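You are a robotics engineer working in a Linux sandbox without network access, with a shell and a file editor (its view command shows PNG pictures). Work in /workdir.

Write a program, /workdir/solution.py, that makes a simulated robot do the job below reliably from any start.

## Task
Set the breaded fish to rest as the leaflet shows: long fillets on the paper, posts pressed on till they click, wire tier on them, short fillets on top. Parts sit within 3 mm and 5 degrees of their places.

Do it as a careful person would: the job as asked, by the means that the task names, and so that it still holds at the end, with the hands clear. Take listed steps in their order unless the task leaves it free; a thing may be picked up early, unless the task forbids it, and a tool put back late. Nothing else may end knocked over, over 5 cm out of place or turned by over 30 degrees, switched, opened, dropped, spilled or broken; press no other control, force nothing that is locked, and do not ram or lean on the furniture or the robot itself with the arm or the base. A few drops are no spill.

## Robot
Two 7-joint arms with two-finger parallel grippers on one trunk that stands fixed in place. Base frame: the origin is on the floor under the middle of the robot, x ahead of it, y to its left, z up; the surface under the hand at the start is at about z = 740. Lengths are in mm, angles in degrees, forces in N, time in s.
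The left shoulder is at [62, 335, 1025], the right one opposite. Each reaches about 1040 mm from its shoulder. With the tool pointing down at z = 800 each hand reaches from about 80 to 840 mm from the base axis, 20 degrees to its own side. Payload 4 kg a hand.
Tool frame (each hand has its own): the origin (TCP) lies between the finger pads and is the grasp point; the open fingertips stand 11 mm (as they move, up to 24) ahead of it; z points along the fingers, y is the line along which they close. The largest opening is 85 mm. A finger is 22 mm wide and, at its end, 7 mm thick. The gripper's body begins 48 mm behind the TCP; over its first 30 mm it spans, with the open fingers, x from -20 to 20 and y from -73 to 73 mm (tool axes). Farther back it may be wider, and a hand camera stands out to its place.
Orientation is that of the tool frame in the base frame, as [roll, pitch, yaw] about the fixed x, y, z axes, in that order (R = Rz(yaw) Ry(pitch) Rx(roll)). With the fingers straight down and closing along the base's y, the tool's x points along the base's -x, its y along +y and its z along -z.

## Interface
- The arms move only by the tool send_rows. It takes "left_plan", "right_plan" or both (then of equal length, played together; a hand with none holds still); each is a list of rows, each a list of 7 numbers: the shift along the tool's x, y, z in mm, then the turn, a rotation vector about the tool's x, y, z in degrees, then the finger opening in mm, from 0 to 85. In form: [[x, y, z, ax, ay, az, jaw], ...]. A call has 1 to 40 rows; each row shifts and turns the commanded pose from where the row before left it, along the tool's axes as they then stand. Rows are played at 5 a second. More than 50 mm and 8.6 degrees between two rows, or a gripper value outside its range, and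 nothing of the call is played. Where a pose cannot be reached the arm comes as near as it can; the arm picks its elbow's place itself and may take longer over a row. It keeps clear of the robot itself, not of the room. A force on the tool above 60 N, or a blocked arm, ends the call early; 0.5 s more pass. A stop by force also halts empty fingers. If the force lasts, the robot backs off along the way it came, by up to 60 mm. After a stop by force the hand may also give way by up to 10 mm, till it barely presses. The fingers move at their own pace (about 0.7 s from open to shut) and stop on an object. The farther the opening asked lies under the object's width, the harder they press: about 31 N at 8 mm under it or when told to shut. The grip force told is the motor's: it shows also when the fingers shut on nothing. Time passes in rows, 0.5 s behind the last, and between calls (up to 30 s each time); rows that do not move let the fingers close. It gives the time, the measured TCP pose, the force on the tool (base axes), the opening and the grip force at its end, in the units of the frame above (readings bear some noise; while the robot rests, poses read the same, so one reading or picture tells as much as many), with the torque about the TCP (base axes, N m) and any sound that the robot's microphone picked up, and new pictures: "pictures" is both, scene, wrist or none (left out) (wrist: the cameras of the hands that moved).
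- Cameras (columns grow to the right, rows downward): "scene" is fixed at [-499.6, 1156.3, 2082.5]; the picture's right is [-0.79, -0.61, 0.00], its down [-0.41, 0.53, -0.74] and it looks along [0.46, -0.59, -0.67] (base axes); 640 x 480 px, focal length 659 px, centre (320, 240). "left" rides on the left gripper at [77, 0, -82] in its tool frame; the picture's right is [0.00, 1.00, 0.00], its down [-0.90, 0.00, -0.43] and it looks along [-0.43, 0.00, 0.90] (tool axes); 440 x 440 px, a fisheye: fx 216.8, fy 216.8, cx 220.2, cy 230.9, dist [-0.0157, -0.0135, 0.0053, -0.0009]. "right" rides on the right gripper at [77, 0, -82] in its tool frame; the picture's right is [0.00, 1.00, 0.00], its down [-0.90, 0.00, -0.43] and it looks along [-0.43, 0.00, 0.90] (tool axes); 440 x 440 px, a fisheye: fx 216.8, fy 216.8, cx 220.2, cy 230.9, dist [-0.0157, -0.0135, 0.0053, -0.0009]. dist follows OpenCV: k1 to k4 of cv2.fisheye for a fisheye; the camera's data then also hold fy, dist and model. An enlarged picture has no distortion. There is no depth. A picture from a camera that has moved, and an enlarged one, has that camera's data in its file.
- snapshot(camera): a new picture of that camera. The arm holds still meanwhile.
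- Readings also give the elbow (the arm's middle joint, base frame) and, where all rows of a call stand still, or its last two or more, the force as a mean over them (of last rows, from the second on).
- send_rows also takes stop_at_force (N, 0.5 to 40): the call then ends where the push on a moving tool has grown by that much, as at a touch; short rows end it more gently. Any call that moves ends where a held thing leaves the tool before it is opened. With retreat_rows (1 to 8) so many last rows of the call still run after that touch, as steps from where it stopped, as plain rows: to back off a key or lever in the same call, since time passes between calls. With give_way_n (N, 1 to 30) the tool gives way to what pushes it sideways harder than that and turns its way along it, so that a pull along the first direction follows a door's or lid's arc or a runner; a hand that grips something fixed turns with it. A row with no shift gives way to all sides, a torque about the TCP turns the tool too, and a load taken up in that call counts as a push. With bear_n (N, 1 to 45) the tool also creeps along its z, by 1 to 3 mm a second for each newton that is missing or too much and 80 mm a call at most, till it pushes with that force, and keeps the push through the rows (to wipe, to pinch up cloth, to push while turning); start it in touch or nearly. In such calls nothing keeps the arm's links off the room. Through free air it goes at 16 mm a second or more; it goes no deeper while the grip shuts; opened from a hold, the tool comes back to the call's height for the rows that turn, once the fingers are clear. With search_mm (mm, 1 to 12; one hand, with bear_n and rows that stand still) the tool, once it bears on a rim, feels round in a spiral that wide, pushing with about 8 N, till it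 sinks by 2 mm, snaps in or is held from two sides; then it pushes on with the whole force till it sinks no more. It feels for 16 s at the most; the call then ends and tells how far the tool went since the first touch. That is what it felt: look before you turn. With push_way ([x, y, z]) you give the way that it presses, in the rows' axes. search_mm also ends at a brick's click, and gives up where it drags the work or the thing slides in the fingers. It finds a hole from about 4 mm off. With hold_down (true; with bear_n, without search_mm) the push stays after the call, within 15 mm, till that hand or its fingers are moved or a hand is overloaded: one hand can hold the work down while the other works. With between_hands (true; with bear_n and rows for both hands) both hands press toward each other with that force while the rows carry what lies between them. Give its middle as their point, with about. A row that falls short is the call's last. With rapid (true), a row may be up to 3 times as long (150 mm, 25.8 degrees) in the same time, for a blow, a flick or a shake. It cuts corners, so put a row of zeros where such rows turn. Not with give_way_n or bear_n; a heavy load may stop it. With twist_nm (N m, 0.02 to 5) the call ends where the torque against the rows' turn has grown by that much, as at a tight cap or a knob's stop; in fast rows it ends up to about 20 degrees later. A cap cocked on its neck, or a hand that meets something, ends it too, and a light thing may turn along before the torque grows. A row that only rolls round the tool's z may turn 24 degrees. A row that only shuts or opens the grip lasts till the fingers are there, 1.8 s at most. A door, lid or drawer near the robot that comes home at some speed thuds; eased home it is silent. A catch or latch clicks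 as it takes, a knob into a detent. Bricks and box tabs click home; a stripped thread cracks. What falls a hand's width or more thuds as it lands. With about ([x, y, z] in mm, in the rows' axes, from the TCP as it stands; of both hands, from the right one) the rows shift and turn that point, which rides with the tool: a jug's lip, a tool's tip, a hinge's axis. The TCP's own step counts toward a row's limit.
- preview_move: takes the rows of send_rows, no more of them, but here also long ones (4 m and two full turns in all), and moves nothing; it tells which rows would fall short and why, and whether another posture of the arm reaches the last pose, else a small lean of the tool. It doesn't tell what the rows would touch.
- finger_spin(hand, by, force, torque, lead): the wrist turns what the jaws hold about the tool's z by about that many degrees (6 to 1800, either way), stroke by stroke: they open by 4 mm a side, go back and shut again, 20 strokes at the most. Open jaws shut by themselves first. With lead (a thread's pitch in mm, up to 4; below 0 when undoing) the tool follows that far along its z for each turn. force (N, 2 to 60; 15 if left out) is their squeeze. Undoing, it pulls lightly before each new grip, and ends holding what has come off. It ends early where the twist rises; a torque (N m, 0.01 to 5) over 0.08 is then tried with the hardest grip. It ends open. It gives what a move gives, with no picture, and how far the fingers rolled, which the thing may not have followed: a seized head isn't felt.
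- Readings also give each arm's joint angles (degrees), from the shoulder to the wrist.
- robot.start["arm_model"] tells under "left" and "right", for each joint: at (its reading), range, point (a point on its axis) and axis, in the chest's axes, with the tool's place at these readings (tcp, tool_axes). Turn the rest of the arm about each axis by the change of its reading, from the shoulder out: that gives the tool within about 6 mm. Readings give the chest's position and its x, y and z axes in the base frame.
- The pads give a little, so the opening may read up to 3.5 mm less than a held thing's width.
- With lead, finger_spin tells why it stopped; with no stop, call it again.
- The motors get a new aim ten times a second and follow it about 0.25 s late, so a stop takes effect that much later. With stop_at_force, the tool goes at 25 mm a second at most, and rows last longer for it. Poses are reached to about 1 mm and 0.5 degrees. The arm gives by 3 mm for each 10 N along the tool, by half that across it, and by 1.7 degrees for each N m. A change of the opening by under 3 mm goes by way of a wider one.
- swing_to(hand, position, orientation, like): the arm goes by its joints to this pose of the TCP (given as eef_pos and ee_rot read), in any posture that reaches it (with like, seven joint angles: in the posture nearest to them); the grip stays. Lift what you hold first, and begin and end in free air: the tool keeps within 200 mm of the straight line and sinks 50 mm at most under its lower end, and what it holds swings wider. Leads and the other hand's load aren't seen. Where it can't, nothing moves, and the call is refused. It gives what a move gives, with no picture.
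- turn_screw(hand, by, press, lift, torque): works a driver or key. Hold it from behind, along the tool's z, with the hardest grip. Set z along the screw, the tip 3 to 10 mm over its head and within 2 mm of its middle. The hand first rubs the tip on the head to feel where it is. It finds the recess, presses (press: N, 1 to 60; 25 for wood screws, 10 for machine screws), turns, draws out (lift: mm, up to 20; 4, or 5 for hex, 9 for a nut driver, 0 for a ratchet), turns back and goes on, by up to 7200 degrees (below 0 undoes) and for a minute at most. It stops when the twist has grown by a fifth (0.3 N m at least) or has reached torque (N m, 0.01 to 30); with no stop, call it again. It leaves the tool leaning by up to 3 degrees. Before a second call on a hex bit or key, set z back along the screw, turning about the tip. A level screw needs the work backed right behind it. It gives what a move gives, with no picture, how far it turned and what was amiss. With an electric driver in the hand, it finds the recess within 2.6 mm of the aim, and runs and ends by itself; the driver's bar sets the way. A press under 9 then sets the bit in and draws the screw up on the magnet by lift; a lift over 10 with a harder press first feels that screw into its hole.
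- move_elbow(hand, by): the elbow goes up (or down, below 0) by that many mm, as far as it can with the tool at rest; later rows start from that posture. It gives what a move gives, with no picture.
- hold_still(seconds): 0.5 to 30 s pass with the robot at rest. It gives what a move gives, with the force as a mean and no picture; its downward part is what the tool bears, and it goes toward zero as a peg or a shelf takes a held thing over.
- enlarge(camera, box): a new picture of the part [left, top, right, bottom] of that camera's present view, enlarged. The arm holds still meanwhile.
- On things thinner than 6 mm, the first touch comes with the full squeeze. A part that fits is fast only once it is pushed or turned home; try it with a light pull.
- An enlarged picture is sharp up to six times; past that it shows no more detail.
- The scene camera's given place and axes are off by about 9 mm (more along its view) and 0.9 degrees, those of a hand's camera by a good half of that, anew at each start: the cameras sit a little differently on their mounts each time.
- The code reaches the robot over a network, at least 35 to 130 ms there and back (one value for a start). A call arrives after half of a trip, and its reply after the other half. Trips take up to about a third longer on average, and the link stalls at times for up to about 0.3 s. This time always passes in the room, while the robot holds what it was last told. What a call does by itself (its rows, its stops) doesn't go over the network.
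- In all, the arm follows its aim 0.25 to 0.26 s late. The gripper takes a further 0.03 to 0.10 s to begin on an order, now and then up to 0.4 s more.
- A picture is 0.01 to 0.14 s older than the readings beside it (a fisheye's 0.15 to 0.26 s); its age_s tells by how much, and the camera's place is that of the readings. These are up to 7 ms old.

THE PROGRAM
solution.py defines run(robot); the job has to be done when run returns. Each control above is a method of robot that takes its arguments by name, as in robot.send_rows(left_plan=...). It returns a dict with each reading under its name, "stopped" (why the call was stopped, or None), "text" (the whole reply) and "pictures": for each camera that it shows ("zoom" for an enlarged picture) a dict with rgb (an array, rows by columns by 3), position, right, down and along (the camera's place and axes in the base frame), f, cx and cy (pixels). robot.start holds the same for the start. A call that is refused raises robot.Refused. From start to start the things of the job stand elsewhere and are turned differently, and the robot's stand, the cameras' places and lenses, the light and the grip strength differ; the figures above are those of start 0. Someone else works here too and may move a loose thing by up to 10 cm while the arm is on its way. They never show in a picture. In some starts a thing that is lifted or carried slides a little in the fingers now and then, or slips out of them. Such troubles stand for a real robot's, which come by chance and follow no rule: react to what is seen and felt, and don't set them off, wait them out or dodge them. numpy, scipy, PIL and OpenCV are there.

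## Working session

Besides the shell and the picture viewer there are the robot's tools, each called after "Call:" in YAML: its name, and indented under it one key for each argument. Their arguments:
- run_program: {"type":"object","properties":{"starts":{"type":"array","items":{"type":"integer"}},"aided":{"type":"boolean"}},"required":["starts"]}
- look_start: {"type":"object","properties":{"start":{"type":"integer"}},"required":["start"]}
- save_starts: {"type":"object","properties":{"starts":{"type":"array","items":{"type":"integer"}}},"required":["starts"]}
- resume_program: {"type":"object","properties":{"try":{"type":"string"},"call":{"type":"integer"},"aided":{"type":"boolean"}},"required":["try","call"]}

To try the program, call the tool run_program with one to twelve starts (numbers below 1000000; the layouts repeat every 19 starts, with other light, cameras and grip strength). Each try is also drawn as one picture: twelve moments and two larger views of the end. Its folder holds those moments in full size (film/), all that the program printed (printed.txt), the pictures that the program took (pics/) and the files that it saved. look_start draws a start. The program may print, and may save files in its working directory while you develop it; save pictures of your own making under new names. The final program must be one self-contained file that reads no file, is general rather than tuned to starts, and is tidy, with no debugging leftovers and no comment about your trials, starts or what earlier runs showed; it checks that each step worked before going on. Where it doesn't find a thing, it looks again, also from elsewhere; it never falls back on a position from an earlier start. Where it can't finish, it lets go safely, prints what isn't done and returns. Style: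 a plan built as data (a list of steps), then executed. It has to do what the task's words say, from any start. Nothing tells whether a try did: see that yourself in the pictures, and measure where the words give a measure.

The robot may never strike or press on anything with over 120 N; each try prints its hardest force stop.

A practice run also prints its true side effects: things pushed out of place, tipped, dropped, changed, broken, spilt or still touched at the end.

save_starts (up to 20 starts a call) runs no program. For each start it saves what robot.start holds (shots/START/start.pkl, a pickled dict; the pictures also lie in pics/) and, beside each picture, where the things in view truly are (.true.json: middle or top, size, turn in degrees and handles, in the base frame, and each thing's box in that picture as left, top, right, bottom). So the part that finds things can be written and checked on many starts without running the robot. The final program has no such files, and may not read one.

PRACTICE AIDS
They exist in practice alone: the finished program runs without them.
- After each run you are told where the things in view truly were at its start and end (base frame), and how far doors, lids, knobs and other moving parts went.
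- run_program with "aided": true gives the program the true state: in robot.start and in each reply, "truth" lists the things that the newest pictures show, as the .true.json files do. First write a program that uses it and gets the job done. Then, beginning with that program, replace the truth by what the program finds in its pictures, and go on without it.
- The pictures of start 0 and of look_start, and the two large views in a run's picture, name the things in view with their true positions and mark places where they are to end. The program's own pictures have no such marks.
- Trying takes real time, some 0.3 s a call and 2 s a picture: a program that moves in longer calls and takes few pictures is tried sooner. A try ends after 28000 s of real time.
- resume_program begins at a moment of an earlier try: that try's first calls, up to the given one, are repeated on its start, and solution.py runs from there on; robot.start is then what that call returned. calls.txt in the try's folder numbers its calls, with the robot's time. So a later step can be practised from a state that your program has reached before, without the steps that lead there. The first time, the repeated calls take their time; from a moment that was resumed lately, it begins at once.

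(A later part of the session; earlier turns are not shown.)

Call:
run_program:
  starts: [19,20,21,22,25,26,29,31,32,33,35,36]
  aided: true

```text
start 19: the program ran to its end; ended at 133 s after 61 calls; force stops 0; side effects: none; picture: runs/008_start19/film.png
truly, at the start (base frame, mm): lined resting pan middle [465.0, 55.0, 750.0], turned -90.0 degrees; upper wire tier middle [440.0, 467.0, 769.0], turned 79.0 degrees; long breaded fillet middle [526.0, -198.0, 762.0], turned -87.0 degrees; long breaded fillet middle [518.0, -266.0, 762.0], turned 88.0 degrees; long breaded fillet middle [549.0, -483.0, 750.0], turned 77.0 degrees; long breaded fillet middle [506.0, -366.0, 762.0], turned 91.0 degrees; short breaded fillet middle [298.0, -116.0, 750.0], turned -64.0 degrees; short breaded fillet middle [371.0, -266.0, 762.0], turned 88.0 degrees; short breaded fillet middle [379.0, -334.0, 762.0], turned -92.0 degrees; short breaded fillet middle [355.0, -422.0, 762.0], turned 103.0 degrees; rack post middle [264.0, 334.0, 776.0], turned -131.0 degrees; rack post middle [282.0, -51.0, 776.0], turned 117.0 degrees; rack post middle [333.0, 161.0, 776.0], turned -170.0 degrees; rack post middle [611.0, 199.0, 776.0], turned -102.0 degrees; black dredging tray middle [460.0, -300.0, 756.0], turned -90.0 degrees; resting stand leaflet middle [805.0, 139.0, 873.0], turned -80.0 degrees
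truly, at the end (base frame, mm): lined resting pan middle [465.0, 55.0, 750.0], turned -90.0 degrees; upper wire tier middle [440.0, 467.0, 769.0], turned 79.0 degrees; long breaded fillet middle [526.0, -198.0, 762.0], turned -87.0 degrees; long breaded fillet middle [518.0, -266.0, 762.0], turned 88.0 degrees; long breaded fillet middle [549.0, -483.0, 750.0], turned 77.0 degrees; long breaded fillet middle [506.0, -366.0, 762.0], turned 91.0 degrees; short breaded fillet middle [298.0, -116.0, 750.0], turned -64.0 degrees; short breaded fillet middle [371.0, -266.0, 762.0], turned 88.0 degrees; short breaded fillet middle [379.0, -334.0, 762.0], turned -92.0 degrees; short breaded fillet middle [355.0, -422.0, 762.0], turned 103.0 degrees; rack post middle [264.0, 334.0, 776.0], turned -131.0 degrees; rack post middle [282.0, -51.0, 776.0], turned 117.0 degrees; rack post middle [333.0, 161.0, 776.0], turned -170.0 degrees; rack post middle [611.0, 199.0, 776.0], turned -102.0 degrees; white drying board middle [465.0, 384.0, 750.0], turned -87.0 degrees; black dredging tray middle [460.0, -300.0, 756.0], turned -90.0 degrees

start 20: the program crashed; ended at 17 s after 7 calls; force stops 0; side effects: none; picture: runs/008_start20/film.png
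truly, at the start (base frame, mm): lined resting pan middle [615.0, 155.0, 750.0], turned -90.0 degrees; upper wire tier middle [646.0, 574.0, 769.0], turned 15.0 degrees; long breaded fillet middle [690.0, -84.0, 762.0], turned 76.0 degrees; long breaded fillet middle [668.0, -166.0, 762.0], turned 88.0 degrees; long breaded fillet middle [676.0, -234.0, 762.0], turned -92.0 degrees; long breaded fillet middle [668.0, -302.0, 762.0], turned 93.0 degrees; short breaded fillet middle [451.0, 3.0, 750.0], turned 135.0 degrees; short breaded fillet middle [521.0, -166.0, 762.0], turned 88.0 degrees; short breaded fillet middle [529.0, -234.0, 762.0], turned -92.0 degrees; short breaded fillet middle [521.0, -302.0, 762.0], turned 93.0 degrees; rack post middle [440.0, 153.0, 776.0], turned 116.0 degrees; rack post middle [531.0, 390.0, 784.0], turned -17.0 degrees; rack post middle [454.0, 379.0, 784.0], turned -51.0 degrees; rack post middle [780.0, 215.0, 776.0], turned 157.0 degrees; black dredging tray middle [610.0, -200.0, 756.0], turned -90.0 degrees; white drying board middle [607.0, 483.0, 750.0], turned -89.0 degrees
truly, at the end (base frame, mm): lined resting pan middle [615.0, 155.0, 750.0], turned -90.0 degrees; upper wire tier middle [646.0, 574.0, 769.0], turned 15.0 degrees; long breaded fillet middle [690.0, -84.0, 762.0], turned 76.0 degrees; long breaded fillet middle [668.0, -166.0, 762.0], turned 88.0 degrees; long breaded fillet middle [676.0, -234.0, 762.0], turned -92.0 degrees; long breaded fillet middle [668.0, -302.0, 762.0], turned 93.0 degrees; short breaded fillet middle [451.0, 3.0, 750.0], turned 135.0 degrees; short breaded fillet middle [521.0, -166.0, 762.0], turned 88.0 degrees; short breaded fillet middle [529.0, -234.0, 762.0],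 turned -92.0 degrees; short breaded fillet middle [521.0, -302.0, 762.0], turned 93.0 degrees; rack post middle [440.0, 153.0, 776.0], turned 116.0 degrees; rack post middle [531.0, 390.0, 784.0], turned -17.0 degrees; rack post middle [454.0, 379.0, 784.0], turned -51.0 degrees; rack post middle [780.0, 215.0, 776.0], turned 157.0 degrees; black dredging tray middle [610.0, -200.0, 756.0], turned -90.0 degrees
Traceback (most recent call last):
  File "solution.py", line 351, in run
    try: go(robot)
         ~~^^^^^^^
  File "solution.py", line 360, in go
    mv(L,shift(x,y,1000)@pointing(180)); L.snapshot()
    ~~^^^^^^^^^^^^^^^^^^^^^^^^^^^^^^^^^
  File "solution.py", line 356, in mv
    def mv(a,g): a.move(g)
                 ~~~~~~^^^
  File "solution.py", line 242, in move
    raise Trouble(f"the {self.side} arm fell short of its goal")
<run_path>.Trouble: the left arm fell short of its goal

start 21: the program ran to its end; ended at 144 s after 66 calls; force stops 0; side effects: none; picture: runs/008_start21/film.png
truly, at the start (base frame, mm): lined resting pan middle [515.0, 55.0, 750.0], turned -90.0 degrees; upper wire tier middle [486.0, 516.0, 769.0], turned 49.0 degrees; long breaded fillet middle [576.0, -198.0, 762.0], turned -87.0 degrees; long breaded fillet middle [568.0, -266.0, 762.0], turned 88.0 degrees; long breaded fillet middle [455.0, -487.0, 750.0], turned 75.0 degrees; long breaded fillet middle [642.0, -376.0, 762.0], turned 16.0 degrees; short breaded fillet middle [429.0, -198.0, 762.0], turned -87.0 degrees; short breaded fillet middle [656.0, -82.0, 750.0], turned -177.0 degrees; short breaded fillet middle [429.0, -334.0, 762.0], turned -92.0 degrees; short breaded fillet middle [421.0, -402.0, 762.0], turned 93.0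 degrees; rack post middle [695.0, 238.0, 776.0], turned -159.0 degrees; rack post middle [684.0, 121.0, 776.0], turned 80.0 degrees; rack post middle [384.0, 84.0, 776.0], turned -14.0 degrees; rack post middle [327.0, 214.0, 776.0], turned -168.0 degrees; black dredging tray middle [510.0, -300.0, 756.0], turned -90.0 degrees; white drying board middle [505.0, 390.0, 750.0], turned -90.0 degrees
truly, at the end (base frame, mm): lined resting pan middle [515.0, 55.0, 750.0], turned -90.0 degrees; upper wire tier middle [486.0, 516.0, 769.0], turned 49.0 degrees; long breaded fillet middle [576.0, -198.0, 762.0], turned -87.0 degrees; long breaded fillet middle [568.0, -266.0, 762.0], turned 88.0 degrees; long breaded fillet middle [455.0, -487.0, 750.0], turned 75.0 degrees; long breaded fillet middle [642.0, -376.0, 762.0], turned 16.0 degrees; short breaded fillet middle [429.0, -198.0, 762.0], turned -87.0 degrees; short breaded fillet middle [656.0, -82.0, 750.0], turned -177.0 degrees; short breaded fillet middle [429.0, -334.0, 762.0], turned -92.0 degrees; short breaded fillet middle [421.0, -402.0, 762.0], turned 93.0 degrees; rack post middle [695.0, 238.0, 776.0], turned -159.0 degrees; rack post middle [684.0, 121.0, 776.0], turned 80.0 degrees; rack post middle [384.0, 84.0, 776.0], turned -14.0 degrees; rack post middle [327.0, 214.0, 776.0], turned -168.0 degrees; white drying board middle [505.0, 390.0, 750.0], turned -90.0 degrees; black dredging tray middle [510.0, -300.0, 756.0], turned -90.0 degrees

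start 22: the program ran to its end; ended at 148 s after 65 calls; force stops 0; side effects: none; picture: runs/008_start22/film.png
truly, at the start (base frame, mm): lined resting pan middle [563.0, 61.0, 750.0], turned -92.0 degrees; upper wire tier middle [496.0, 446.0, 769.0], turned -10.0 degrees; long breaded fillet middle [576.0, -198.0, 762.0], turned -87.0 degrees; long breaded fillet middle [568.0, -266.0, 762.0], turned 88.0 degrees; long breaded fillet middle [576.0, -334.0, 762.0], turned -92.0 degrees; long breaded fillet middle [568.0, -402.0, 762.0], turned 93.0 degrees; short breaded fillet middle [334.0, -113.0, 750.0], turned -27.0 degrees; short breaded fillet middle [433.0, -176.0, 762.0], turned -63.0 degrees; short breaded fillet middle [397.0, -373.0, 762.0], turned 26.0 degrees; short breaded fillet middle [421.0, -498.0, 750.0], turned -60.0 degrees; rack post middle [388.0, 60.0, 776.0], turned -80.0 degrees; rack post middle [348.0, 286.0, 784.0], turned -142.0 degrees; rack post middle [451.0, 298.0, 784.0], turned 24.0 degrees; rack post middle [682.0, 301.0, 776.0], turned 155.0 degrees; black dredging tray middle [510.0, -300.0, 756.0], turned -90.0 degrees; white drying board middle [505.0, 390.0, 750.0], turned -90.0 degrees
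truly, at the end (base frame, mm): lined resting pan middle [563.0, 61.0, 750.0], turned -92.0 degrees; upper wire tier middle [496.0, 446.0, 769.0], turned -10.0 degrees; long breaded fillet middle [576.0, -198.0, 762.0], turned -87.0 degrees; long breaded fillet middle [568.0, -266.0, 762.0], turned 88.0 degrees; long breaded fillet middle [576.0, -334.0, 762.0], turned -92.0 degrees; long breaded fillet middle [568.0, -402.0, 762.0], turned 93.0 degrees; short breaded fillet middle [334.0, -113.0, 750.0], turned -27.0 degrees; short breaded fillet middle [433.0, -176.0, 762.0], turned -63.0 degrees; short breaded fillet middle [397.0, -373.0, 762.0], turned 26.0 degrees; short breaded fillet middle [421.0, -498.0, 750.0], turned -60.0 degrees; rack post middle [388.0, 60.0, 776.0], turned -80.0 degrees; rack post middle [348.0, 286.0, 784.0], turned -142.0 degrees; rack post middle [451.0, 298.0, 784.0], turned 24.0 degrees; rack post middle [682.0, 301.0, 776.0], turned 155.0 degrees; white drying board middle [505.0, 390.0, 750.0], turned -90.0 degrees; black dredging tray middle [510.0, -300.0, 756.0], turned -90.0 degrees

start 25: the program ran to its end; ended at 140 s after 63 calls; force stops 0; side effects: none; picture: runs/008_start25/film.png
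truly, at the start (base frame, mm): lined resting pan middle [515.0, 155.0, 750.0], turned -90.0 degrees; upper wire tier middle [544.0, 595.0, 769.0], turned -110.0 degrees; long breaded fillet middle [626.0, -107.0, 762.0], turned -143.0 degrees; long breaded fillet middle [408.0, -379.0, 750.0], turned 83.0 degrees; long breaded fillet middle [576.0, -234.0, 762.0], turned -92.0 degrees; long breaded fillet middle [568.0, -302.0, 762.0], turned 93.0 degrees; short breaded fillet middle [429.0, -98.0, 762.0], turned -87.0 degrees; short breaded fillet middle [421.0, -166.0, 762.0], turned 88.0 degrees; short breaded fillet middle [429.0, -234.0, 762.0], turned -92.0 degrees; short breaded fillet middle [421.0, -302.0, 762.0], turned 93.0 degrees; rack post middle [689.0, 254.0, 776.0], turned 54.0 degrees; rack post middle [366.0, 205.0, 776.0], turned 46.0 degrees; rack post middle [702.0, 176.0, 776.0], turned 128.0 degrees; rack post middle [365.0, 388.0, 784.0], turned 97.0 degrees; black dredging tray middle [510.0, -200.0, 756.0], turned -90.0 degrees
truly, at the end (base frame, mm): lined resting pan middle [515.0, 155.0, 750.0], turned -90.0 degrees; upper wire tier middle [544.0, 595.0, 769.0], turned -110.0 degrees; long breaded fillet middle [626.0, -107.0, 762.0], turned -143.0 degrees; long breaded fillet middle [408.0, -379.0, 750.0], turned 83.0 degrees; long breaded fillet middle [576.0, -234.0, 762.0], turned -92.0 degrees; long breaded fillet middle [568.0, -302.0, 762.0], turned 93.0 degrees; short breaded fillet middle [429.0, -98.0, 762.0], turned -87.0 degrees; short breaded fillet middle [421.0, -166.0, 762.0], turned 88.0 degrees; short breaded fillet middle [429.0, -234.0, 762.0], turned -92.0 degrees; short breaded fillet middle [421.0, -302.0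, 762.0], turned 93.0 degrees; rack post middle [689.0, 254.0, 776.0], turned 54.0 degrees; rack post middle [366.0, 205.0, 776.0], turned 46.0 degrees; rack post middle [702.0, 176.0, 776.0], turned 128.0 degrees; rack post middle [365.0, 388.0, 784.0], turned 97.0 degrees; white drying board middle [517.0, 492.0, 750.0], turned -92.0 degrees; black dredging tray middle [510.0, -200.0, 756.0], turned -90.0 degrees

start 26: the program ran to its end; ended at 143 s after 67 calls; force stops 0; side effects: none; picture: runs/008_start26/film.png
truly, at the start (base frame, mm): lined resting pan middle [599.0, 60.0, 750.0], turned -86.0 degrees; upper wire tier middle [557.0, 489.0, 769.0], turned -104.0 degrees; long breaded fillet middle [655.0, -249.0, 762.0], turned 66.0 degrees; long breaded fillet middle [487.0, -295.0, 762.0], turned -128.0 degrees; long breaded fillet middle [641.0, -495.0, 750.0], turned 99.0 degrees; long breaded fillet middle [652.0, -390.0, 762.0], turned 121.0 degrees; short breaded fillet middle [479.0, -198.0, 762.0], turned -87.0 degrees; short breaded fillet middle [402.0, -64.0, 750.0], turned -10.0 degrees; short breaded fillet middle [420.0, -474.0, 750.0], turned -83.0 degrees; short breaded fillet middle [471.0, -402.0, 762.0], turned 93.0 degrees; rack post middle [405.0, 150.0, 776.0], turned 57.0 degrees; rack post middle [403.0, 334.0, 784.0], turned -83.0 degrees; rack post middle [748.0, 221.0, 776.0], turned 173.0 degrees; rack post middle [745.0, 285.0, 776.0], turned -74.0 degrees; black dredging tray middle [560.0, -300.0, 756.0], turned -90.0 degrees; white drying board middle [534.0, 405.0, 750.0], turned -93.0 degrees
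truly, at the end (base frame, mm): lined resting pan middle [599.0, 60.0, 750.0], turned -86.0 degrees; upper wire tier middle [557.0, 489.0, 769.0], turned -104.0 degrees; long breaded fillet middle [655.0, -249.0, 762.0], turned 66.0 degrees; long breaded fillet middle [487.0, -295.0, 762.0], turned -128.0 degrees; long breaded fillet middle [641.0, -495.0, 750.0], turned 99.0 degrees; long breaded fillet middle [652.0, -390.0, 762.0], turned 121.0 degrees; short breaded fillet middle [479.0, -198.0, 762.0], turned -87.0 degrees; short breaded fillet middle [402.0, -64.0, 750.0], turned -10.0 degrees; short breaded fillet middle [420.0, -474.0, 750.0], turned -83.0 degrees; short breaded fillet middle [471.0, -402.0, 762.0], turned 93.0 degrees; rack post middle [405.0, 150.0, 776.0], turned 57.0 degrees; rack post middle [403.0, 334.0, 784.0], turned -83.0 degrees; rack post middle [748.0, 221.0, 776.0], turned 173.0 degrees; rack post middle [745.0, 285.0, 776.0], turned -74.0 degrees; white drying board middle [534.0, 405.0, 750.0], turned -93.0 degrees; black dredging tray middle [560.0, -300.0, 756.0], turned -90.0 degrees

start 29: the program crashed; ended at 65 s after 34 calls; force stops 0; side effects: none; picture: runs/008_start29/film.png
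truly, at the start (base frame, mm): lined resting pan middle [635.0, 0.0, 750.0], turned -93.0 degrees; upper wire tier middle [759.0, 379.0, 769.0], turned 172.0 degrees; long breaded fillet middle [676.0, -248.0, 762.0], turned -87.0 degrees; long breaded fillet middle [668.0, -316.0, 762.0], turned 88.0 degrees; long breaded fillet middle [676.0, -384.0, 762.0], turned -92.0 degrees; long breaded fillet middle [668.0, -452.0, 762.0], turned 93.0 degrees; short breaded fillet middle [462.0, -149.0, 750.0], turned 172.0 degrees; short breaded fillet middle [495.0, -301.0, 762.0], turned -50.0 degrees; short breaded fillet middle [529.0, -384.0, 762.0], turned -92.0 degrees; short breaded fillet middle [565.0, -548.0, 750.0], turned -79.0 degrees; rack post middle [545.0, 313.0, 784.0], turned -142.0 degrees; rack post middle [446.0, 142.0, 776.0], turned 9.0 degrees; rack post middle [809.0, 9.0, 776.0], turned 45.0 degrees; rack post middle [662.0, 214.0, 784.0], turned 161.0 degrees; black dredging tray middle [610.0, -350.0, 756.0], turned -90.0 degrees; white drying board middle [630.0, 343.0, 750.0], turned -88.0 degrees
truly, at the end (base frame, mm): lined resting pan middle [635.0, 0.0, 750.0], turned -93.0 degrees; upper wire tier middle [759.0, 379.0, 769.0], turned 172.0 degrees; long breaded fillet middle [676.0, -248.0, 762.0], turned -87.0 degrees; long breaded fillet middle [668.0, -316.0, 762.0], turned 88.0 degrees; long breaded fillet middle [676.0, -384.0, 762.0], turned -92.0 degrees; long breaded fillet middle [668.0, -452.0, 762.0], turned 93.0 degrees; short breaded fillet middle [462.0, -149.0, 750.0], turned 172.0 degrees; short breaded fillet middle [495.0, -301.0, 762.0], turned -50.0 degrees; short breaded fillet middle [529.0, -384.0,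 762.0], turned -92.0 degrees; short breaded fillet middle [565.0, -548.0, 750.0], turned -79.0 degrees; rack post middle [545.0, 313.0, 784.0], turned -142.0 degrees; rack post middle [446.0, 142.0, 776.0], turned 9.0 degrees; rack post middle [809.0, 9.0, 776.0], turned 45.0 degrees; rack post middle [662.0, 214.0, 784.0], turned 161.0 degrees; black dredging tray middle [610.0, -350.0, 756.0], turned -90.0 degrees; white drying board middle [630.0, 343.0, 750.0], turned -88.0 degrees
Traceback (most recent call last):
  File "solution.py", line 351, in run
    try: go(robot)
         ~~^^^^^^^
  File "solution.py", line 372, in go
    mv(a,g); a.snapshot()
    ~~^^^^^
  File "solution.py", line 356, in mv
    def mv(a,g): a.move(g)
                 ~~~~~~^^^
  File "solution.py", line 242, in move
    raise Trouble(f"the {self.side} arm fell short of its goal")
<run_path>.Trouble: the left arm fell short of its goal

start 31: the program ran to its end; ended at 129 s after 63 calls; force stops 0; side effects: none; picture: runs/008_start31/film.png
truly, at the start (base frame, mm): lined resting pan middle [468.0, 71.0, 750.0], turned -163.0 degrees; upper wire tier middle [463.0, 557.0, 769.0], turned 79.0 degrees; long breaded fillet middle [526.0, -148.0, 762.0], turned -87.0 degrees; long breaded fillet middle [518.0, -216.0, 762.0], turned 88.0 degrees; long breaded fillet middle [525.0, -361.0, 762.0], turned -93.0 degrees; long breaded fillet middle [501.0, -431.0, 750.0], turned -93.0 degrees; short breaded fillet middle [391.0, -122.0, 762.0], turned 96.0 degrees; short breaded fillet middle [371.0, -216.0, 762.0], turned 88.0 degrees; short breaded fillet middle [379.0, -284.0, 762.0], turned -92.0 degrees; short breaded fillet middle [349.0, -374.0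, 762.0], turned -113.0 degrees; rack post middle [473.0, 319.0, 784.0], turned -144.0 degrees; rack post middle [376.0, 360.0, 784.0], turned 102.0 degrees; rack post middle [296.0, 252.0, 776.0], turned 74.0 degrees; rack post middle [652.0, 371.0, 776.0], turned -33.0 degrees; black dredging tray middle [460.0, -250.0, 756.0], turned -90.0 degrees; resting stand leaflet middle [787.0, 218.0, 873.0], turned -93.0 degrees
truly, at the end (base frame, mm): lined resting pan middle [468.0, 71.0, 750.0], turned -163.0 degrees; upper wire tier middle [463.0, 557.0, 769.0], turned 79.0 degrees; long breaded fillet middle [526.0, -148.0, 762.0], turned -87.0 degrees; long breaded fillet middle [518.0, -216.0, 762.0], turned 88.0 degrees; long breaded fillet middle [525.0, -361.0, 762.0], turned -93.0 degrees; long breaded fillet middle [501.0, -431.0, 750.0], turned -93.0 degrees; short breaded fillet middle [391.0, -122.0, 762.0], turned 96.0 degrees; short breaded fillet middle [371.0, -216.0, 762.0], turned 88.0 degrees; short breaded fillet middle [379.0, -284.0, 762.0], turned -92.0 degrees; short breaded fillet middle [349.0, -374.0, 762.0], turned -113.0 degrees; rack post middle [473.0, 319.0, 784.0], turned -144.0 degrees; rack post middle [376.0, 360.0, 784.0], turned 102.0 degrees; rack post middle [296.0, 252.0, 776.0], turned 74.0 degrees; rack post middle [652.0, 371.0, 776.0], turned -33.0 degrees; white drying board middle [448.0, 452.0, 750.0], turned -88.0 degrees; black dredging tray middle [460.0, -250.0, 756.0], turned -90.0 degrees

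start 32: the program ran to its end; ended at 135 s after 63 calls; force stops 0; side effects: none; picture: runs/008_start32/film.png
truly, at the start (base frame, mm): lined resting pan middle [458.0, 140.0, 750.0], turned -180.0 degrees; upper wire tier middle [577.0, 554.0, 769.0], turned 146.0 degrees; long breaded fillet middle [576.0, -148.0, 762.0], turned -87.0 degrees; long breaded fillet middle [615.0, -36.0, 750.0], turned -100.0 degrees; long breaded fillet middle [576.0, -284.0, 762.0], turned -92.0 degrees; long breaded fillet middle [568.0, -352.0, 762.0], turned 93.0 degrees; short breaded fillet middle [429.0, -148.0, 762.0], turned -87.0 degrees; short breaded fillet middle [421.0, -216.0, 762.0], turned 88.0 degrees; short breaded fillet middle [429.0, -284.0, 762.0], turned -92.0 degrees; short breaded fillet middle [410.0, -359.0, 762.0], turned -125.0 degrees; rack post middle [535.0, 288.0, 776.0], turned -126.0 degrees; rack post middle [663.0, 225.0, 776.0], turned -175.0 degrees; rack post middle [376.0, 358.0, 784.0], turned 1.0 degrees; rack post middle [655.0, 287.0, 776.0], turned -53.0 degrees; black dredging tray middle [510.0, -250.0, 756.0], turned -90.0 degrees; white drying board middle [526.0, 459.0, 750.0], turned -89.0 degrees
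truly, at the end (base frame, mm): lined resting pan middle [458.0, 140.0, 750.0], turned -180.0 degrees; upper wire tier middle [577.0, 554.0, 769.0], turned 146.0 degrees; long breaded fillet middle [576.0, -148.0, 762.0], turned -87.0 degrees; long breaded fillet middle [615.0, -36.0, 750.0], turned -100.0 degrees; long breaded fillet middle [576.0, -284.0, 762.0], turned -92.0 degrees; long breaded fillet middle [568.0, -352.0, 762.0], turned 93.0 degrees; short breaded fillet middle [429.0, -148.0, 762.0], turned -87.0 degrees; short breaded fillet middle [421.0, -216.0, 762.0], turned 88.0 degrees; short breaded fillet middle [429.0, -284.0, 762.0], turned -92.0 degrees; short breaded fillet middle [410.0, -359.0, 762.0], turned -125.0 degrees; rack post middle [535.0, 288.0, 776.0], turned -126.0 degrees; rack post middle [663.0, 225.0, 776.0], turned -175.0 degrees; rack post middle [376.0, 358.0, 784.0], turned 1.0 degrees; rack post middle [655.0, 287.0, 776.0], turned -53.0 degrees; white drying board middle [526.0, 459.0, 750.0], turned -89.0 degrees; black dredging tray middle [510.0, -250.0, 756.0], turned -90.0 degrees

start 33: the program ran to its end; ended at 143 s after 67 calls; force stops 0; side effects: none; picture: runs/008_start33/film.png
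truly, at the start (base frame, mm): lined resting pan middle [563.0, 126.0, 750.0], turned -180.0 degrees; upper wire tier middle [661.0, 478.0, 769.0], turned 174.0 degrees; long breaded fillet middle [661.0, -176.0, 762.0], turned 83.0 degrees; long breaded fillet middle [668.0, -266.0, 762.0], turned 88.0 degrees; long breaded fillet middle [667.0, -83.0, 750.0], turned -68.0 degrees; long breaded fillet middle [668.0, -402.0, 762.0], turned 93.0 degrees; short breaded fillet middle [529.0, -198.0, 762.0], turned -87.0 degrees; short breaded fillet middle [418.0, -387.0, 750.0], turned 4.0 degrees; short breaded fillet middle [526.0, -300.0, 762.0], turned 130.0 degrees; short breaded fillet middle [587.0, -489.0, 750.0], turned -123.0 degrees; rack post middle [651.0, 283.0, 784.0], turned -19.0 degrees; rack post middle [433.0, 267.0, 776.0], turned -143.0 degrees; rack post middle [760.0, -5.0, 776.0], turned 125.0 degrees; rack post middle [426.0, 348.0, 776.0], turned 23.0 degrees; black dredging tray middle [610.0, -300.0, 756.0], turned -90.0 degrees; white drying board middle [627.0, 399.0, 750.0], turned -89.0 degrees
truly, at the end (base frame, mm): lined resting pan middle [563.0, 126.0, 750.0], turned -180.0 degrees; upper wire tier middle [661.0, 478.0, 769.0], turned 174.0 degrees; long breaded fillet middle [661.0, -176.0, 762.0], turned 83.0 degrees; long breaded fillet middle [668.0, -266.0, 762.0], turned 88.0 degrees; long breaded fillet middle [667.0, -83.0, 750.0], turned -68.0 degrees; long breaded fillet middle [668.0, -402.0, 762.0], turned 93.0 degrees; short breaded fillet middle [529.0, -198.0, 762.0], turned -87.0 degrees; short breaded fillet middle [418.0, -387.0, 750.0], turned 4.0 degrees; short breaded fillet middle [526.0, -300.0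, 762.0], turned 130.0 degrees; short breaded fillet middle [587.0, -489.0, 750.0], turned -123.0 degrees; rack post middle [651.0, 283.0, 784.0], turned -19.0 degrees; rack post middle [433.0, 267.0, 776.0], turned -143.0 degrees; rack post middle [760.0, -5.0, 776.0], turned 125.0 degrees; rack post middle [426.0, 348.0, 776.0], turned 23.0 degrees; white drying board middle [627.0, 399.0, 750.0], turned -89.0 degrees; black dredging tray middle [610.0, -300.0, 756.0], turned -90.0 degrees

start 35: the program ran to its end; ended at 132 s after 63 calls; force stops 0; side effects: none; picture: runs/008_start35/film.png
truly, at the start (base frame, mm): lined resting pan middle [457.0, 100.0, 750.0], turned -179.0 degrees; upper wire tier middle [543.0, 565.0, 769.0], turned -12.0 degrees; long breaded fillet middle [534.0, -98.0, 762.0], turned -88.0 degrees; long breaded fillet middle [526.0, -166.0, 762.0], turned 87.0 degrees; long breaded fillet middle [533.0, -234.0, 762.0], turned -93.0 degrees; long breaded fillet middle [524.0, -302.0, 762.0], turned 92.0 degrees; short breaded fillet middle [399.0, -72.0, 762.0], turned -94.0 degrees; short breaded fillet middle [372.0, -141.0, 762.0], turned -87.0 degrees; short breaded fillet middle [386.0, -233.0, 762.0], turned -93.0 degrees; short breaded fillet middle [377.0, -301.0, 762.0], turned 92.0 degrees; rack post middle [520.0, 253.0, 776.0], turned -76.0 degrees; rack post middle [551.0, 298.0, 776.0], turned -104.0 degrees; rack post middle [469.0, 252.0, 776.0], turned -157.0 degrees; rack post middle [646.0, 244.0, 776.0], turned -5.0 degrees; black dredging tray middle [467.0, -200.0, 756.0], turned -91.0 degrees; resting stand leaflet middle [794.0, 114.0, 873.0], turned -86.0 degrees
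truly, at the end (base frame, mm): lined resting pan middle [457.0, 100.0, 750.0], turned -179.0 degrees; upper wire tier middle [543.0, 565.0, 769.0], turned -12.0 degrees; long breaded fillet middle [534.0, -98.0, 762.0], turned -88.0 degrees; long breaded fillet middle [526.0, -166.0, 762.0], turned 87.0 degrees; long breaded fillet middle [533.0, -234.0, 762.0], turned -93.0 degrees; long breaded fillet middle [524.0, -302.0, 762.0], turned 92.0 degrees; short breaded fillet middle [399.0, -72.0, 762.0], turned -94.0 degrees; short breaded fillet middle [372.0, -141.0, 762.0], turned -87.0 degrees; short breaded fillet middle [386.0, -233.0, 762.0], turned -93.0 degrees; short breaded fillet middle [377.0, -301.0, 762.0], turned 92.0 degrees; rack post middle [520.0, 253.0, 776.0], turned -76.0 degrees; rack post middle [551.0, 298.0, 776.0], turned -104.0 degrees; rack post middle [469.0, 252.0, 776.0], turned -157.0 degrees; rack post middle [646.0, 244.0, 776.0], turned -5.0 degrees; white drying board middle [454.0, 507.0, 750.0], turned -84.0 degrees; resting stand leaflet middle [794.0, 114.0, 873.0], turned -86.0 degrees

start 36: the program ran to its end; ended at 143 s after 65 calls; force stops 0; side effects: none; picture: runs/008_start36/film.png
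truly, at the start (base frame, mm): lined resting pan middle [566.0, 53.0, 750.0], turned -92.0 degrees; upper wire tier middle [614.0, 483.0, 769.0], turned -30.0 degrees; long breaded fillet middle [645.0, -203.0, 762.0], turned -89.0 degrees; long breaded fillet middle [618.0, -266.0, 762.0], turned 88.0 degrees; long breaded fillet middle [626.0, -334.0, 762.0], turned -92.0 degrees; long breaded fillet middle [679.0, -480.0, 750.0], turned -93.0 degrees; short breaded fillet middle [479.0, -198.0, 762.0], turned -87.0 degrees; short breaded fillet middle [471.0, -266.0, 762.0], turned 88.0 degrees; short breaded fillet middle [369.0, -259.0, 750.0], turned -170.0 degrees; short breaded fillet middle [489.0, -419.0, 762.0], turned 109.0 degrees; rack post middle [383.0, 59.0, 776.0], turned -120.0 degrees; rack post middle [735.0, 222.0, 776.0], turned 13.0 degrees; rack post middle [722.0, -13.0, 776.0], turned -47.0 degrees; rack post middle [529.0, 227.0, 762.0], turned -20.0 degrees; black dredging tray middle [560.0, -300.0, 756.0], turned -90.0 degrees
truly, at the end (base frame, mm): lined resting pan middle [566.0, 53.0, 750.0], turned -92.0 degrees; upper wire tier middle [614.0, 483.0, 769.0], turned -30.0 degrees; long breaded fillet middle [645.0, -203.0, 762.0], turned -89.0 degrees; long breaded fillet middle [618.0, -266.0, 762.0], turned 88.0 degrees; long breaded fillet middle [626.0, -334.0, 762.0], turned -92.0 degrees; long breaded fillet middle [679.0, -480.0, 750.0], turned -93.0 degrees; short breaded fillet middle [479.0, -198.0, 762.0], turned -87.0 degrees; short breaded fillet middle [471.0, -266.0, 762.0], turned 88.0 degrees; short breaded fillet middle [369.0, -259.0, 750.0], turned -170.0 degrees; short breaded fillet middle [489.0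, -419.0, 762.0], turned 109.0 degrees; rack post middle [383.0, 59.0, 776.0], turned -120.0 degrees; rack post middle [735.0, 222.0, 776.0], turned 13.0 degrees; rack post middle [722.0, -13.0, 776.0], turned -47.0 degrees; rack post middle [529.0, 227.0, 762.0], turned -20.0 degrees; black dredging tray middle [560.0, -300.0, 756.0], turned -90.0 degrees; white drying board middle [564.0, 405.0, 750.0], turned -85.0 degrees
```

```bash
cd /workdir; ls; ls dev; wc -l dev/*.py; cat dev/a_core.py; cat dev/b_arm.py; cat dev/c_view.py
```

```text
dev
my
pics
runs
shots
solution.py
start0
a_core.py
b_arm.py
c_view.py
cam.py
leaf.py
mont.py
p1.py
p2.py
p3.py
p4.py
probe_base.py
rec.py
truth.py
  111 dev/a_core.py
  172 dev/b_arm.py
   50 dev/c_view.py
   28 dev/cam.py
   21 dev/leaf.py
   12 dev/mont.py
   23 dev/p1.py
   46 dev/p2.py
   37 dev/p3.py
   41 dev/p4.py
   61 dev/probe_base.py
   15 dev/rec.py
    6 dev/truth.py
  623 total
"""Set breaded fish to rest on a two-tier stand, as the leaflet shows.

Lengths are in mm, angles in degrees, forces in N. A pose is a 4x4 matrix in the
base frame. Every thing has its own frame with the origin in the middle of its foot.
"""
import itertools
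from dataclasses import dataclass

import cv2
import numpy as np
from scipy.ndimage import gaussian_filter1d, map_coordinates
from scipy.optimize import least_squares
from scipy.spatial.transform import Rotation


class Trouble(Exception):
    """An attempt did not work; the step may be tried again."""


# ---------------------------------------------------------------- geometry

UP = np.array([0.0, 0.0, 1.0])


def shift(x=0.0, y=0.0, z=0.0):
    pose = np.eye(4)
    pose[:3, 3] = x, y, z
    return pose


def turn(x=0.0, y=0.0, z=0.0):
    pose = np.eye(4)
    pose[:3, :3] = Rotation.from_rotvec([x, y, z], degrees=True).as_matrix()
    return pose


def flat(x, y, z, yaw):
    return shift(x, y, z) @ turn(z=yaw)


def pointing(yaw=0.0, lean=0.0):
    """Fingers down; a positive lean tips the wrist over the way that raises the camera."""
    return turn(z=yaw) @ turn(y=180.0 + lean)


def inverse(pose):
    return np.linalg.inv(pose)


def apply(pose, points):
    return np.asarray(points, float) @ pose[:3, :3].T + pose[:3, 3]


def raised(pose, height):
    return shift(z=height) @ pose


def unit(vector):
    return vector / (np.linalg.norm(vector, axis=-1, keepdims=True) + 1e-12)


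def wrap(angle):
    return (angle + 180.0) % 360.0 - 180.0


def rotvec(pose):
    return Rotation.from_matrix(pose[:3, :3]).as_rotvec(degrees=True)


def yaw_of(pose):
    """The turn about the vertical, read from the y axis."""
    return np.degrees(np.arctan2(-pose[0, 1], pose[1, 1]))


def tilt_of(pose):
    return np.degrees(np.arccos(np.clip(pose[2, 2], -1.0, 1.0)))


def apart(a, b):
    """The level distance between two poses."""
    return float(np.linalg.norm(a[:2, 3] - b[:2, 3]))


def mismatch(a, b):
    """The distance and the angle between two poses."""
    return np.linalg.norm(a[:3, 3] - b[:3, 3]), np.linalg.norm(rotvec(inverse(a) @ b))


def lattice(xs, ys, z=0.0):
    x, y = np.meshgrid(xs, ys)
    return np.stack([x, y, np.full(x.shape, float(z))], -1)


def fingertip(jaw):
    """How far the fingertips stand ahead of the TCP at this opening."""
    return 11.0 + 0.94 * (np.sqrt(57.15 ** 2 - (jaw / 2.0 - 4.9) ** 2) - 43.0)


def hand_boxes(jaw):
    """The hand as boxes (low corner, high corner) in the tool frame, folded at y = 0."""
    tip, pad = fingertip(jaw), jaw / 2.0
    return np.array([
        [[-11, pad, tip - 38], [11, pad + 7, tip]],
        [[-9, pad, tip - 38], [9, pad + 14, tip - 6]],
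        [[-20, -9, -60], [20, min(pad + 42, 73), tip - 36]],
        [[-20, -9, -110], [20, 73, -48]],
        [[-55, -9, -320], [45, 47, -62]],
        [[40, -9, -180], [90, 47, -138]],
        [[62, -9, -120], [106, 17, -74]]], float)


# ---------------------------------------------------------------- the arms

OPEN = 85.0


class Arm:
    """One arm with its hand and camera."""

    def __init__(self, robot, side, readings):
        self.robot, self.side, self.readings = robot, side, readings
        self.outward = 1.0 if side == "left" else -1.0
        self.aim = self.pose
        self.jaw = min(self.width, OPEN)
        self.mount = np.eye(4)
        model = robot.start["arm_model"][side]
        joints = np.array(model["point"])
        self.shoulder = joints[1] @ np.array(readings["chest axes"]) + readings["chest position"]
        self.upper = np.linalg.norm(joints[3] - joints[1])
        self.fore = np.linalg.norm(joints[5] - joints[3])
        self.hand = np.linalg.norm(model["tcp"] - joints[5])
        self.roll_sign = np.sign(np.dot(model["axis"][6], self.pose[:3, 2]))
        hinge = np.array(model["axis"][5]) * np.sign(model["at"][5])
        self.roll_zero = model["at"][6] - self._roll(hinge, self.pose)

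    @property
    def pose(self):
        pose = shift(*self.readings[self.side + "_eef_pos"])
        angles = self.readings[self.side + "_ee_rot"]
        pose[:3, :3] = Rotation.from_euler("xyz", angles, degrees=True).as_matrix()
        return pose

    @property
    def width(self):
        return float(self.readings[self.side + "_grip_width"])

    @property
    def force(self):
        return np.array(self.readings[self.side + "_ft_force"], float)

    def _roll(self, hinge, pose):
        return self.roll_sign * np.degrees(np.arctan2(hinge @ pose[:3, 0], hinge @ pose[:3, 1]))

    def posture(self, pose):
        """With the elbow up: the room left in the joints (0 at the edge of use), and joint 7."""
        span = pose[:3, 3] - self.hand * pose[:3, 2] - self.shoulder
        length = np.linalg.norm(span)
        cos = np.clip((self.fore ** 2 + length ** 2 - self.upper ** 2) / (2 * self.fore * length), -1, 1)
        ahead = span / length
        across = unit(np.cross(UP, ahead))
        forearm = ahead * cos - np.cross(ahead, across) * np.sqrt(1 - cos ** 2)
        hinge = unit(np.cross(forearm, pose[:3, 2]))
        bend = np.degrees(np.arccos(np.clip(forearm @ pose[:3, 2], -1, 1)))
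        roll = wrap(self.roll_zero + self._roll(hinge, pose))
        room = min((self.upper + self.fore - 14 - length) / 2, (length - 265) / 2,
                   (np.hypot(*span[:2]) - 150) / 2, 112 - bend, bend - 10,
                   60 * (hinge @ across + 0.3), 162 - abs(roll))
        return room, roll

    def room(self, *poses):
        return min(self.posture(pose)[0] for pose in poses)

    def sweep(self, start, goal, roll):
        """The turn about the vertical from start, with joint 7 at roll, that keeps joint 7 in range."""
        short = wrap(yaw_of(goal) - yaw_of(start))
        by_joint = -self.roll_sign * (self.posture(goal)[1] - roll)
        return short + 360.0 * round((by_joint - short) / 360.0)

    @staticmethod
    def between(start, goal, sweep, share, load=None):
        """A pose on the way. A load (its pose in the tool frame) goes straight and keeps its tilt."""
        if load is None:
            ends = [rotvec(p @ inverse(pointing(yaw_of(p)))) for p in (start, goal)]
            pose = turn(*(ends[0] + share * (ends[1] - ends[0]))) @ pointing(yaw_of(start) + share * sweep)
            point = np.zeros(3)
        else:
            rest = rotvec(inverse(start) @ turn(z=-sweep) @ goal)
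            pose = turn(z=share * sweep) @ start @ turn(*(share * rest))
            point = load[:3, 3]
        pose[:3, 3] = (1 - share) * apply(start, point) + share * apply(goal, point) - pose[:3, :3] @ point
        return pose

    def room_between(self, start, goal, load):
        sweep = self.sweep(start, goal, self.posture(start)[1])
        return self.room(*(self.between(start, goal, sweep, s, load) for s in np.linspace(0, 1, 7)))

    def leg(self, start, goal, sweep, pace, load=None):
        """The poses of the rows from start to goal, easing in and out."""
        reach = 0.0 if load is None else np.linalg.norm(load[:2, 3]) * np.radians(abs(sweep))
        angle = abs(sweep) + np.linalg.norm(rotvec(inverse(start) @ turn(z=-sweep) @ goal))
        lean = np.degrees(np.arccos(np.clip(-min(start[2, 2], goal[2, 2], key=abs), -1, 1)))
        need = max((mismatch(start, goal)[0] + reach) / pace, angle * (1 + lean / 90) / min(7.5, pace / 4))
        count = int(np.ceil(need)) + (2 if need > 1 else 0) or 1
        steps = np.minimum(np.minimum(np.arange(1, count + 1), np.arange(count, 0, -1)), 2)
        return [self.between(start, goal, sweep, s, load) for s in np.cumsum(steps) / steps.sum()]

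    def call(self, control, **arguments):
        reply = getattr(self.robot, control)(**arguments)
        self.readings.update({key: value for key, value in reply.items() if key != "pictures"})
        return reply

    def play(self, poses, **options):
        """Send the poses as rows. Returns the last reply."""
        for first in range(0, len(poses), 40):
            rows = []
            for pose in poses[first:first + 40]:
                step = inverse(self.aim) @ pose
                rows.append([*map(float, step[:3, 3]), *map(float, rotvec(step)), float(self.jaw)])
                self.aim = pose
            reply = self.call("send_rows", **{self.side + "_plan": rows}, **options)
            if reply["stopped"] or "bear_n" in options:
                self.aim = self.pose
                break
        return reply

    def move(self, *goals, pace=45.0, load=None):
        """Go through free air by way of these poses and come to rest."""
        roll = self.readings[self.side + "_joint angles"][6]
        poses, start = [], self.aim
        for goal in goals:
            poses += self.leg(start, goal, self.sweep(start, goal, roll), pace, load)
            start, roll = goal, self.posture(goal)[1]
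        for _ in range(3):
            reply = self.play(poses + [start] * 2)
            if reply["stopped"]:
                raise Trouble(f"the {self.side} arm was stopped: {reply['stopped']}")
            distance, angle = mismatch(self.pose, start)
            if distance < 4.0 and angle < 2.0:
                return
            self.aim = self.pose
            poses = self.leg(self.aim, start, wrap(yaw_of(start) - yaw_of(self.aim)), 20.0, load)
        raise Trouble(f"the {self.side} arm fell short of its goal")

    def settle(self, goal, within=0.5):
        """Take out the small error that the arm comes to rest with."""
        for _ in range(4):
            error = goal[:3, 3] - self.pose[:3, 3]
            if np.linalg.norm(error[:2]) < within:
                return
            self.play([shift(*(0.8 * error)) @ self.aim] * 2)

    def feel(self, goal, force):
        """Go slowly in a straight line; True where a touch ended the move."""
        sweep = wrap(yaw_of(goal) - yaw_of(self.aim))
        count = int(mismatch(self.aim, goal)[0] / 4.0) + 1
        poses = [self.between(self.aim, goal, sweep, (i + 1) / count, np.eye(4)) for i in range(count)]
        return bool(self.play(poses, stop_at_force=force)["stopped"])

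    def grip(self, jaw):
        self.jaw = float(np.clip(jaw, 0.0, OPEN))
        self.play([self.aim])

    def snapshot(self):
        return View(self.call("snapshot", camera=self.side)["pictures"][self.side], self)

    def enlarge(self, points):
        """A sharper picture of the part of the view that holds these points."""
        whole = View(self.robot.start["pictures"][self.side], self)
        whole.given = self.pose @ self.nominal
        pixels = np.clip(whole.project(points), 30, np.array(whole.size) - 30)
        low, high = pixels.min(0), pixels.max(0)
        half = max((high - low).max() / 2, 30.0)
        middle = np.clip((low + high) / 2, half, np.array(whole.size) - half)
        box = [float(v) for v in (*(middle - half), *(middle + half))]
        return View(self.call("enlarge", camera=self.side, box=box)["pictures"]["zoom"], self)

    @property
    def nominal(self):
        """The camera's pose in the tool frame, as it is given."""
        start = Arm(self.robot, self.side, self.robot.start)
        return inverse(start.pose) @ View(self.robot.start["pictures"][self.side], start).given


# ---------------------------------------------------------------- pictures

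class View:
    """A picture of a hand camera, with where the camera and the hand stood."""

    def __init__(self, picture, arm):
        self.arm, self.tool, self.boxes = arm, arm.pose, hand_boxes(min(arm.width, OPEN))[:3]
        self.given = shift(*picture["position"])
        axes = np.stack([picture["right"], picture["down"], picture["along"]], 1)
        self.given[:3, :3] = Rotation.from_matrix(axes).as_matrix()
        self.focal = np.array([picture["f"], picture.get("fy", picture["f"])], float)
        self.centre = np.array([picture["cx"], picture["cy"]], float)
        self.dist = picture["dist"] if picture.get("model") == "fisheye" else None
        self.rgb = np.asarray(picture["rgb"])
        self.size = self.rgb.shape[1::-1]

    @property
    def camera(self):
        return self.given @ self.arm.mount

    def project(self, points):
        local = apply(inverse(self.camera), points)
        if self.dist is None:
            scale = 1.0 / np.maximum(local[..., 2], 1e-3)
        else:
            radius = np.hypot(local[..., 0], local[..., 1]) + 1e-9
            angle = np.arctan2(radius, local[..., 2])
            scale = angle * np.polyval([*self.dist[::-1], 1.0], angle ** 2) / radius
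        return self.centre + self.focal * local[..., :2] * scale[..., None]

    def sees(self, points, margin=2.0):
        """Which points lie in the picture and are not hidden by the hand."""
        pixels = self.project(points)
        seen = ((pixels > 2) & (pixels < np.array(self.size) - 3)).all(-1)
        seen &= unit(apply(inverse(self.camera), points))[..., 2] > 0.5
        eye = apply(inverse(self.tool), self.camera[:3, 3])
        rays = apply(inverse(self.tool), points) - eye + 1e-9
        for (low, high), mirror in itertools.product(self.boxes, ([1, 1, 1], [1, -1, 1])):
            a, b = ((low - margin) * mirror - eye) / rays, ((high + margin) * mirror - eye) / rays
            enter, leave = np.minimum(a, b).max(-1), np.maximum(a, b).min(-1)
            seen &= ~((enter < leave) & (enter > 0) & (enter < 1))
        return seen

    def colours(self, pixels):
        """The logarithms of red, green and blue at an array of pixels with two leading axes."""
        image = np.log(self.rgb.astype(np.float32) + 8.0)
        u, v = pixels[..., 0].astype(np.float32), pixels[..., 1].astype(np.float32)
        return cv2.remap(image, u, v, cv2.INTER_LINEAR, borderMode=cv2.BORDER_REPLICATE)
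```

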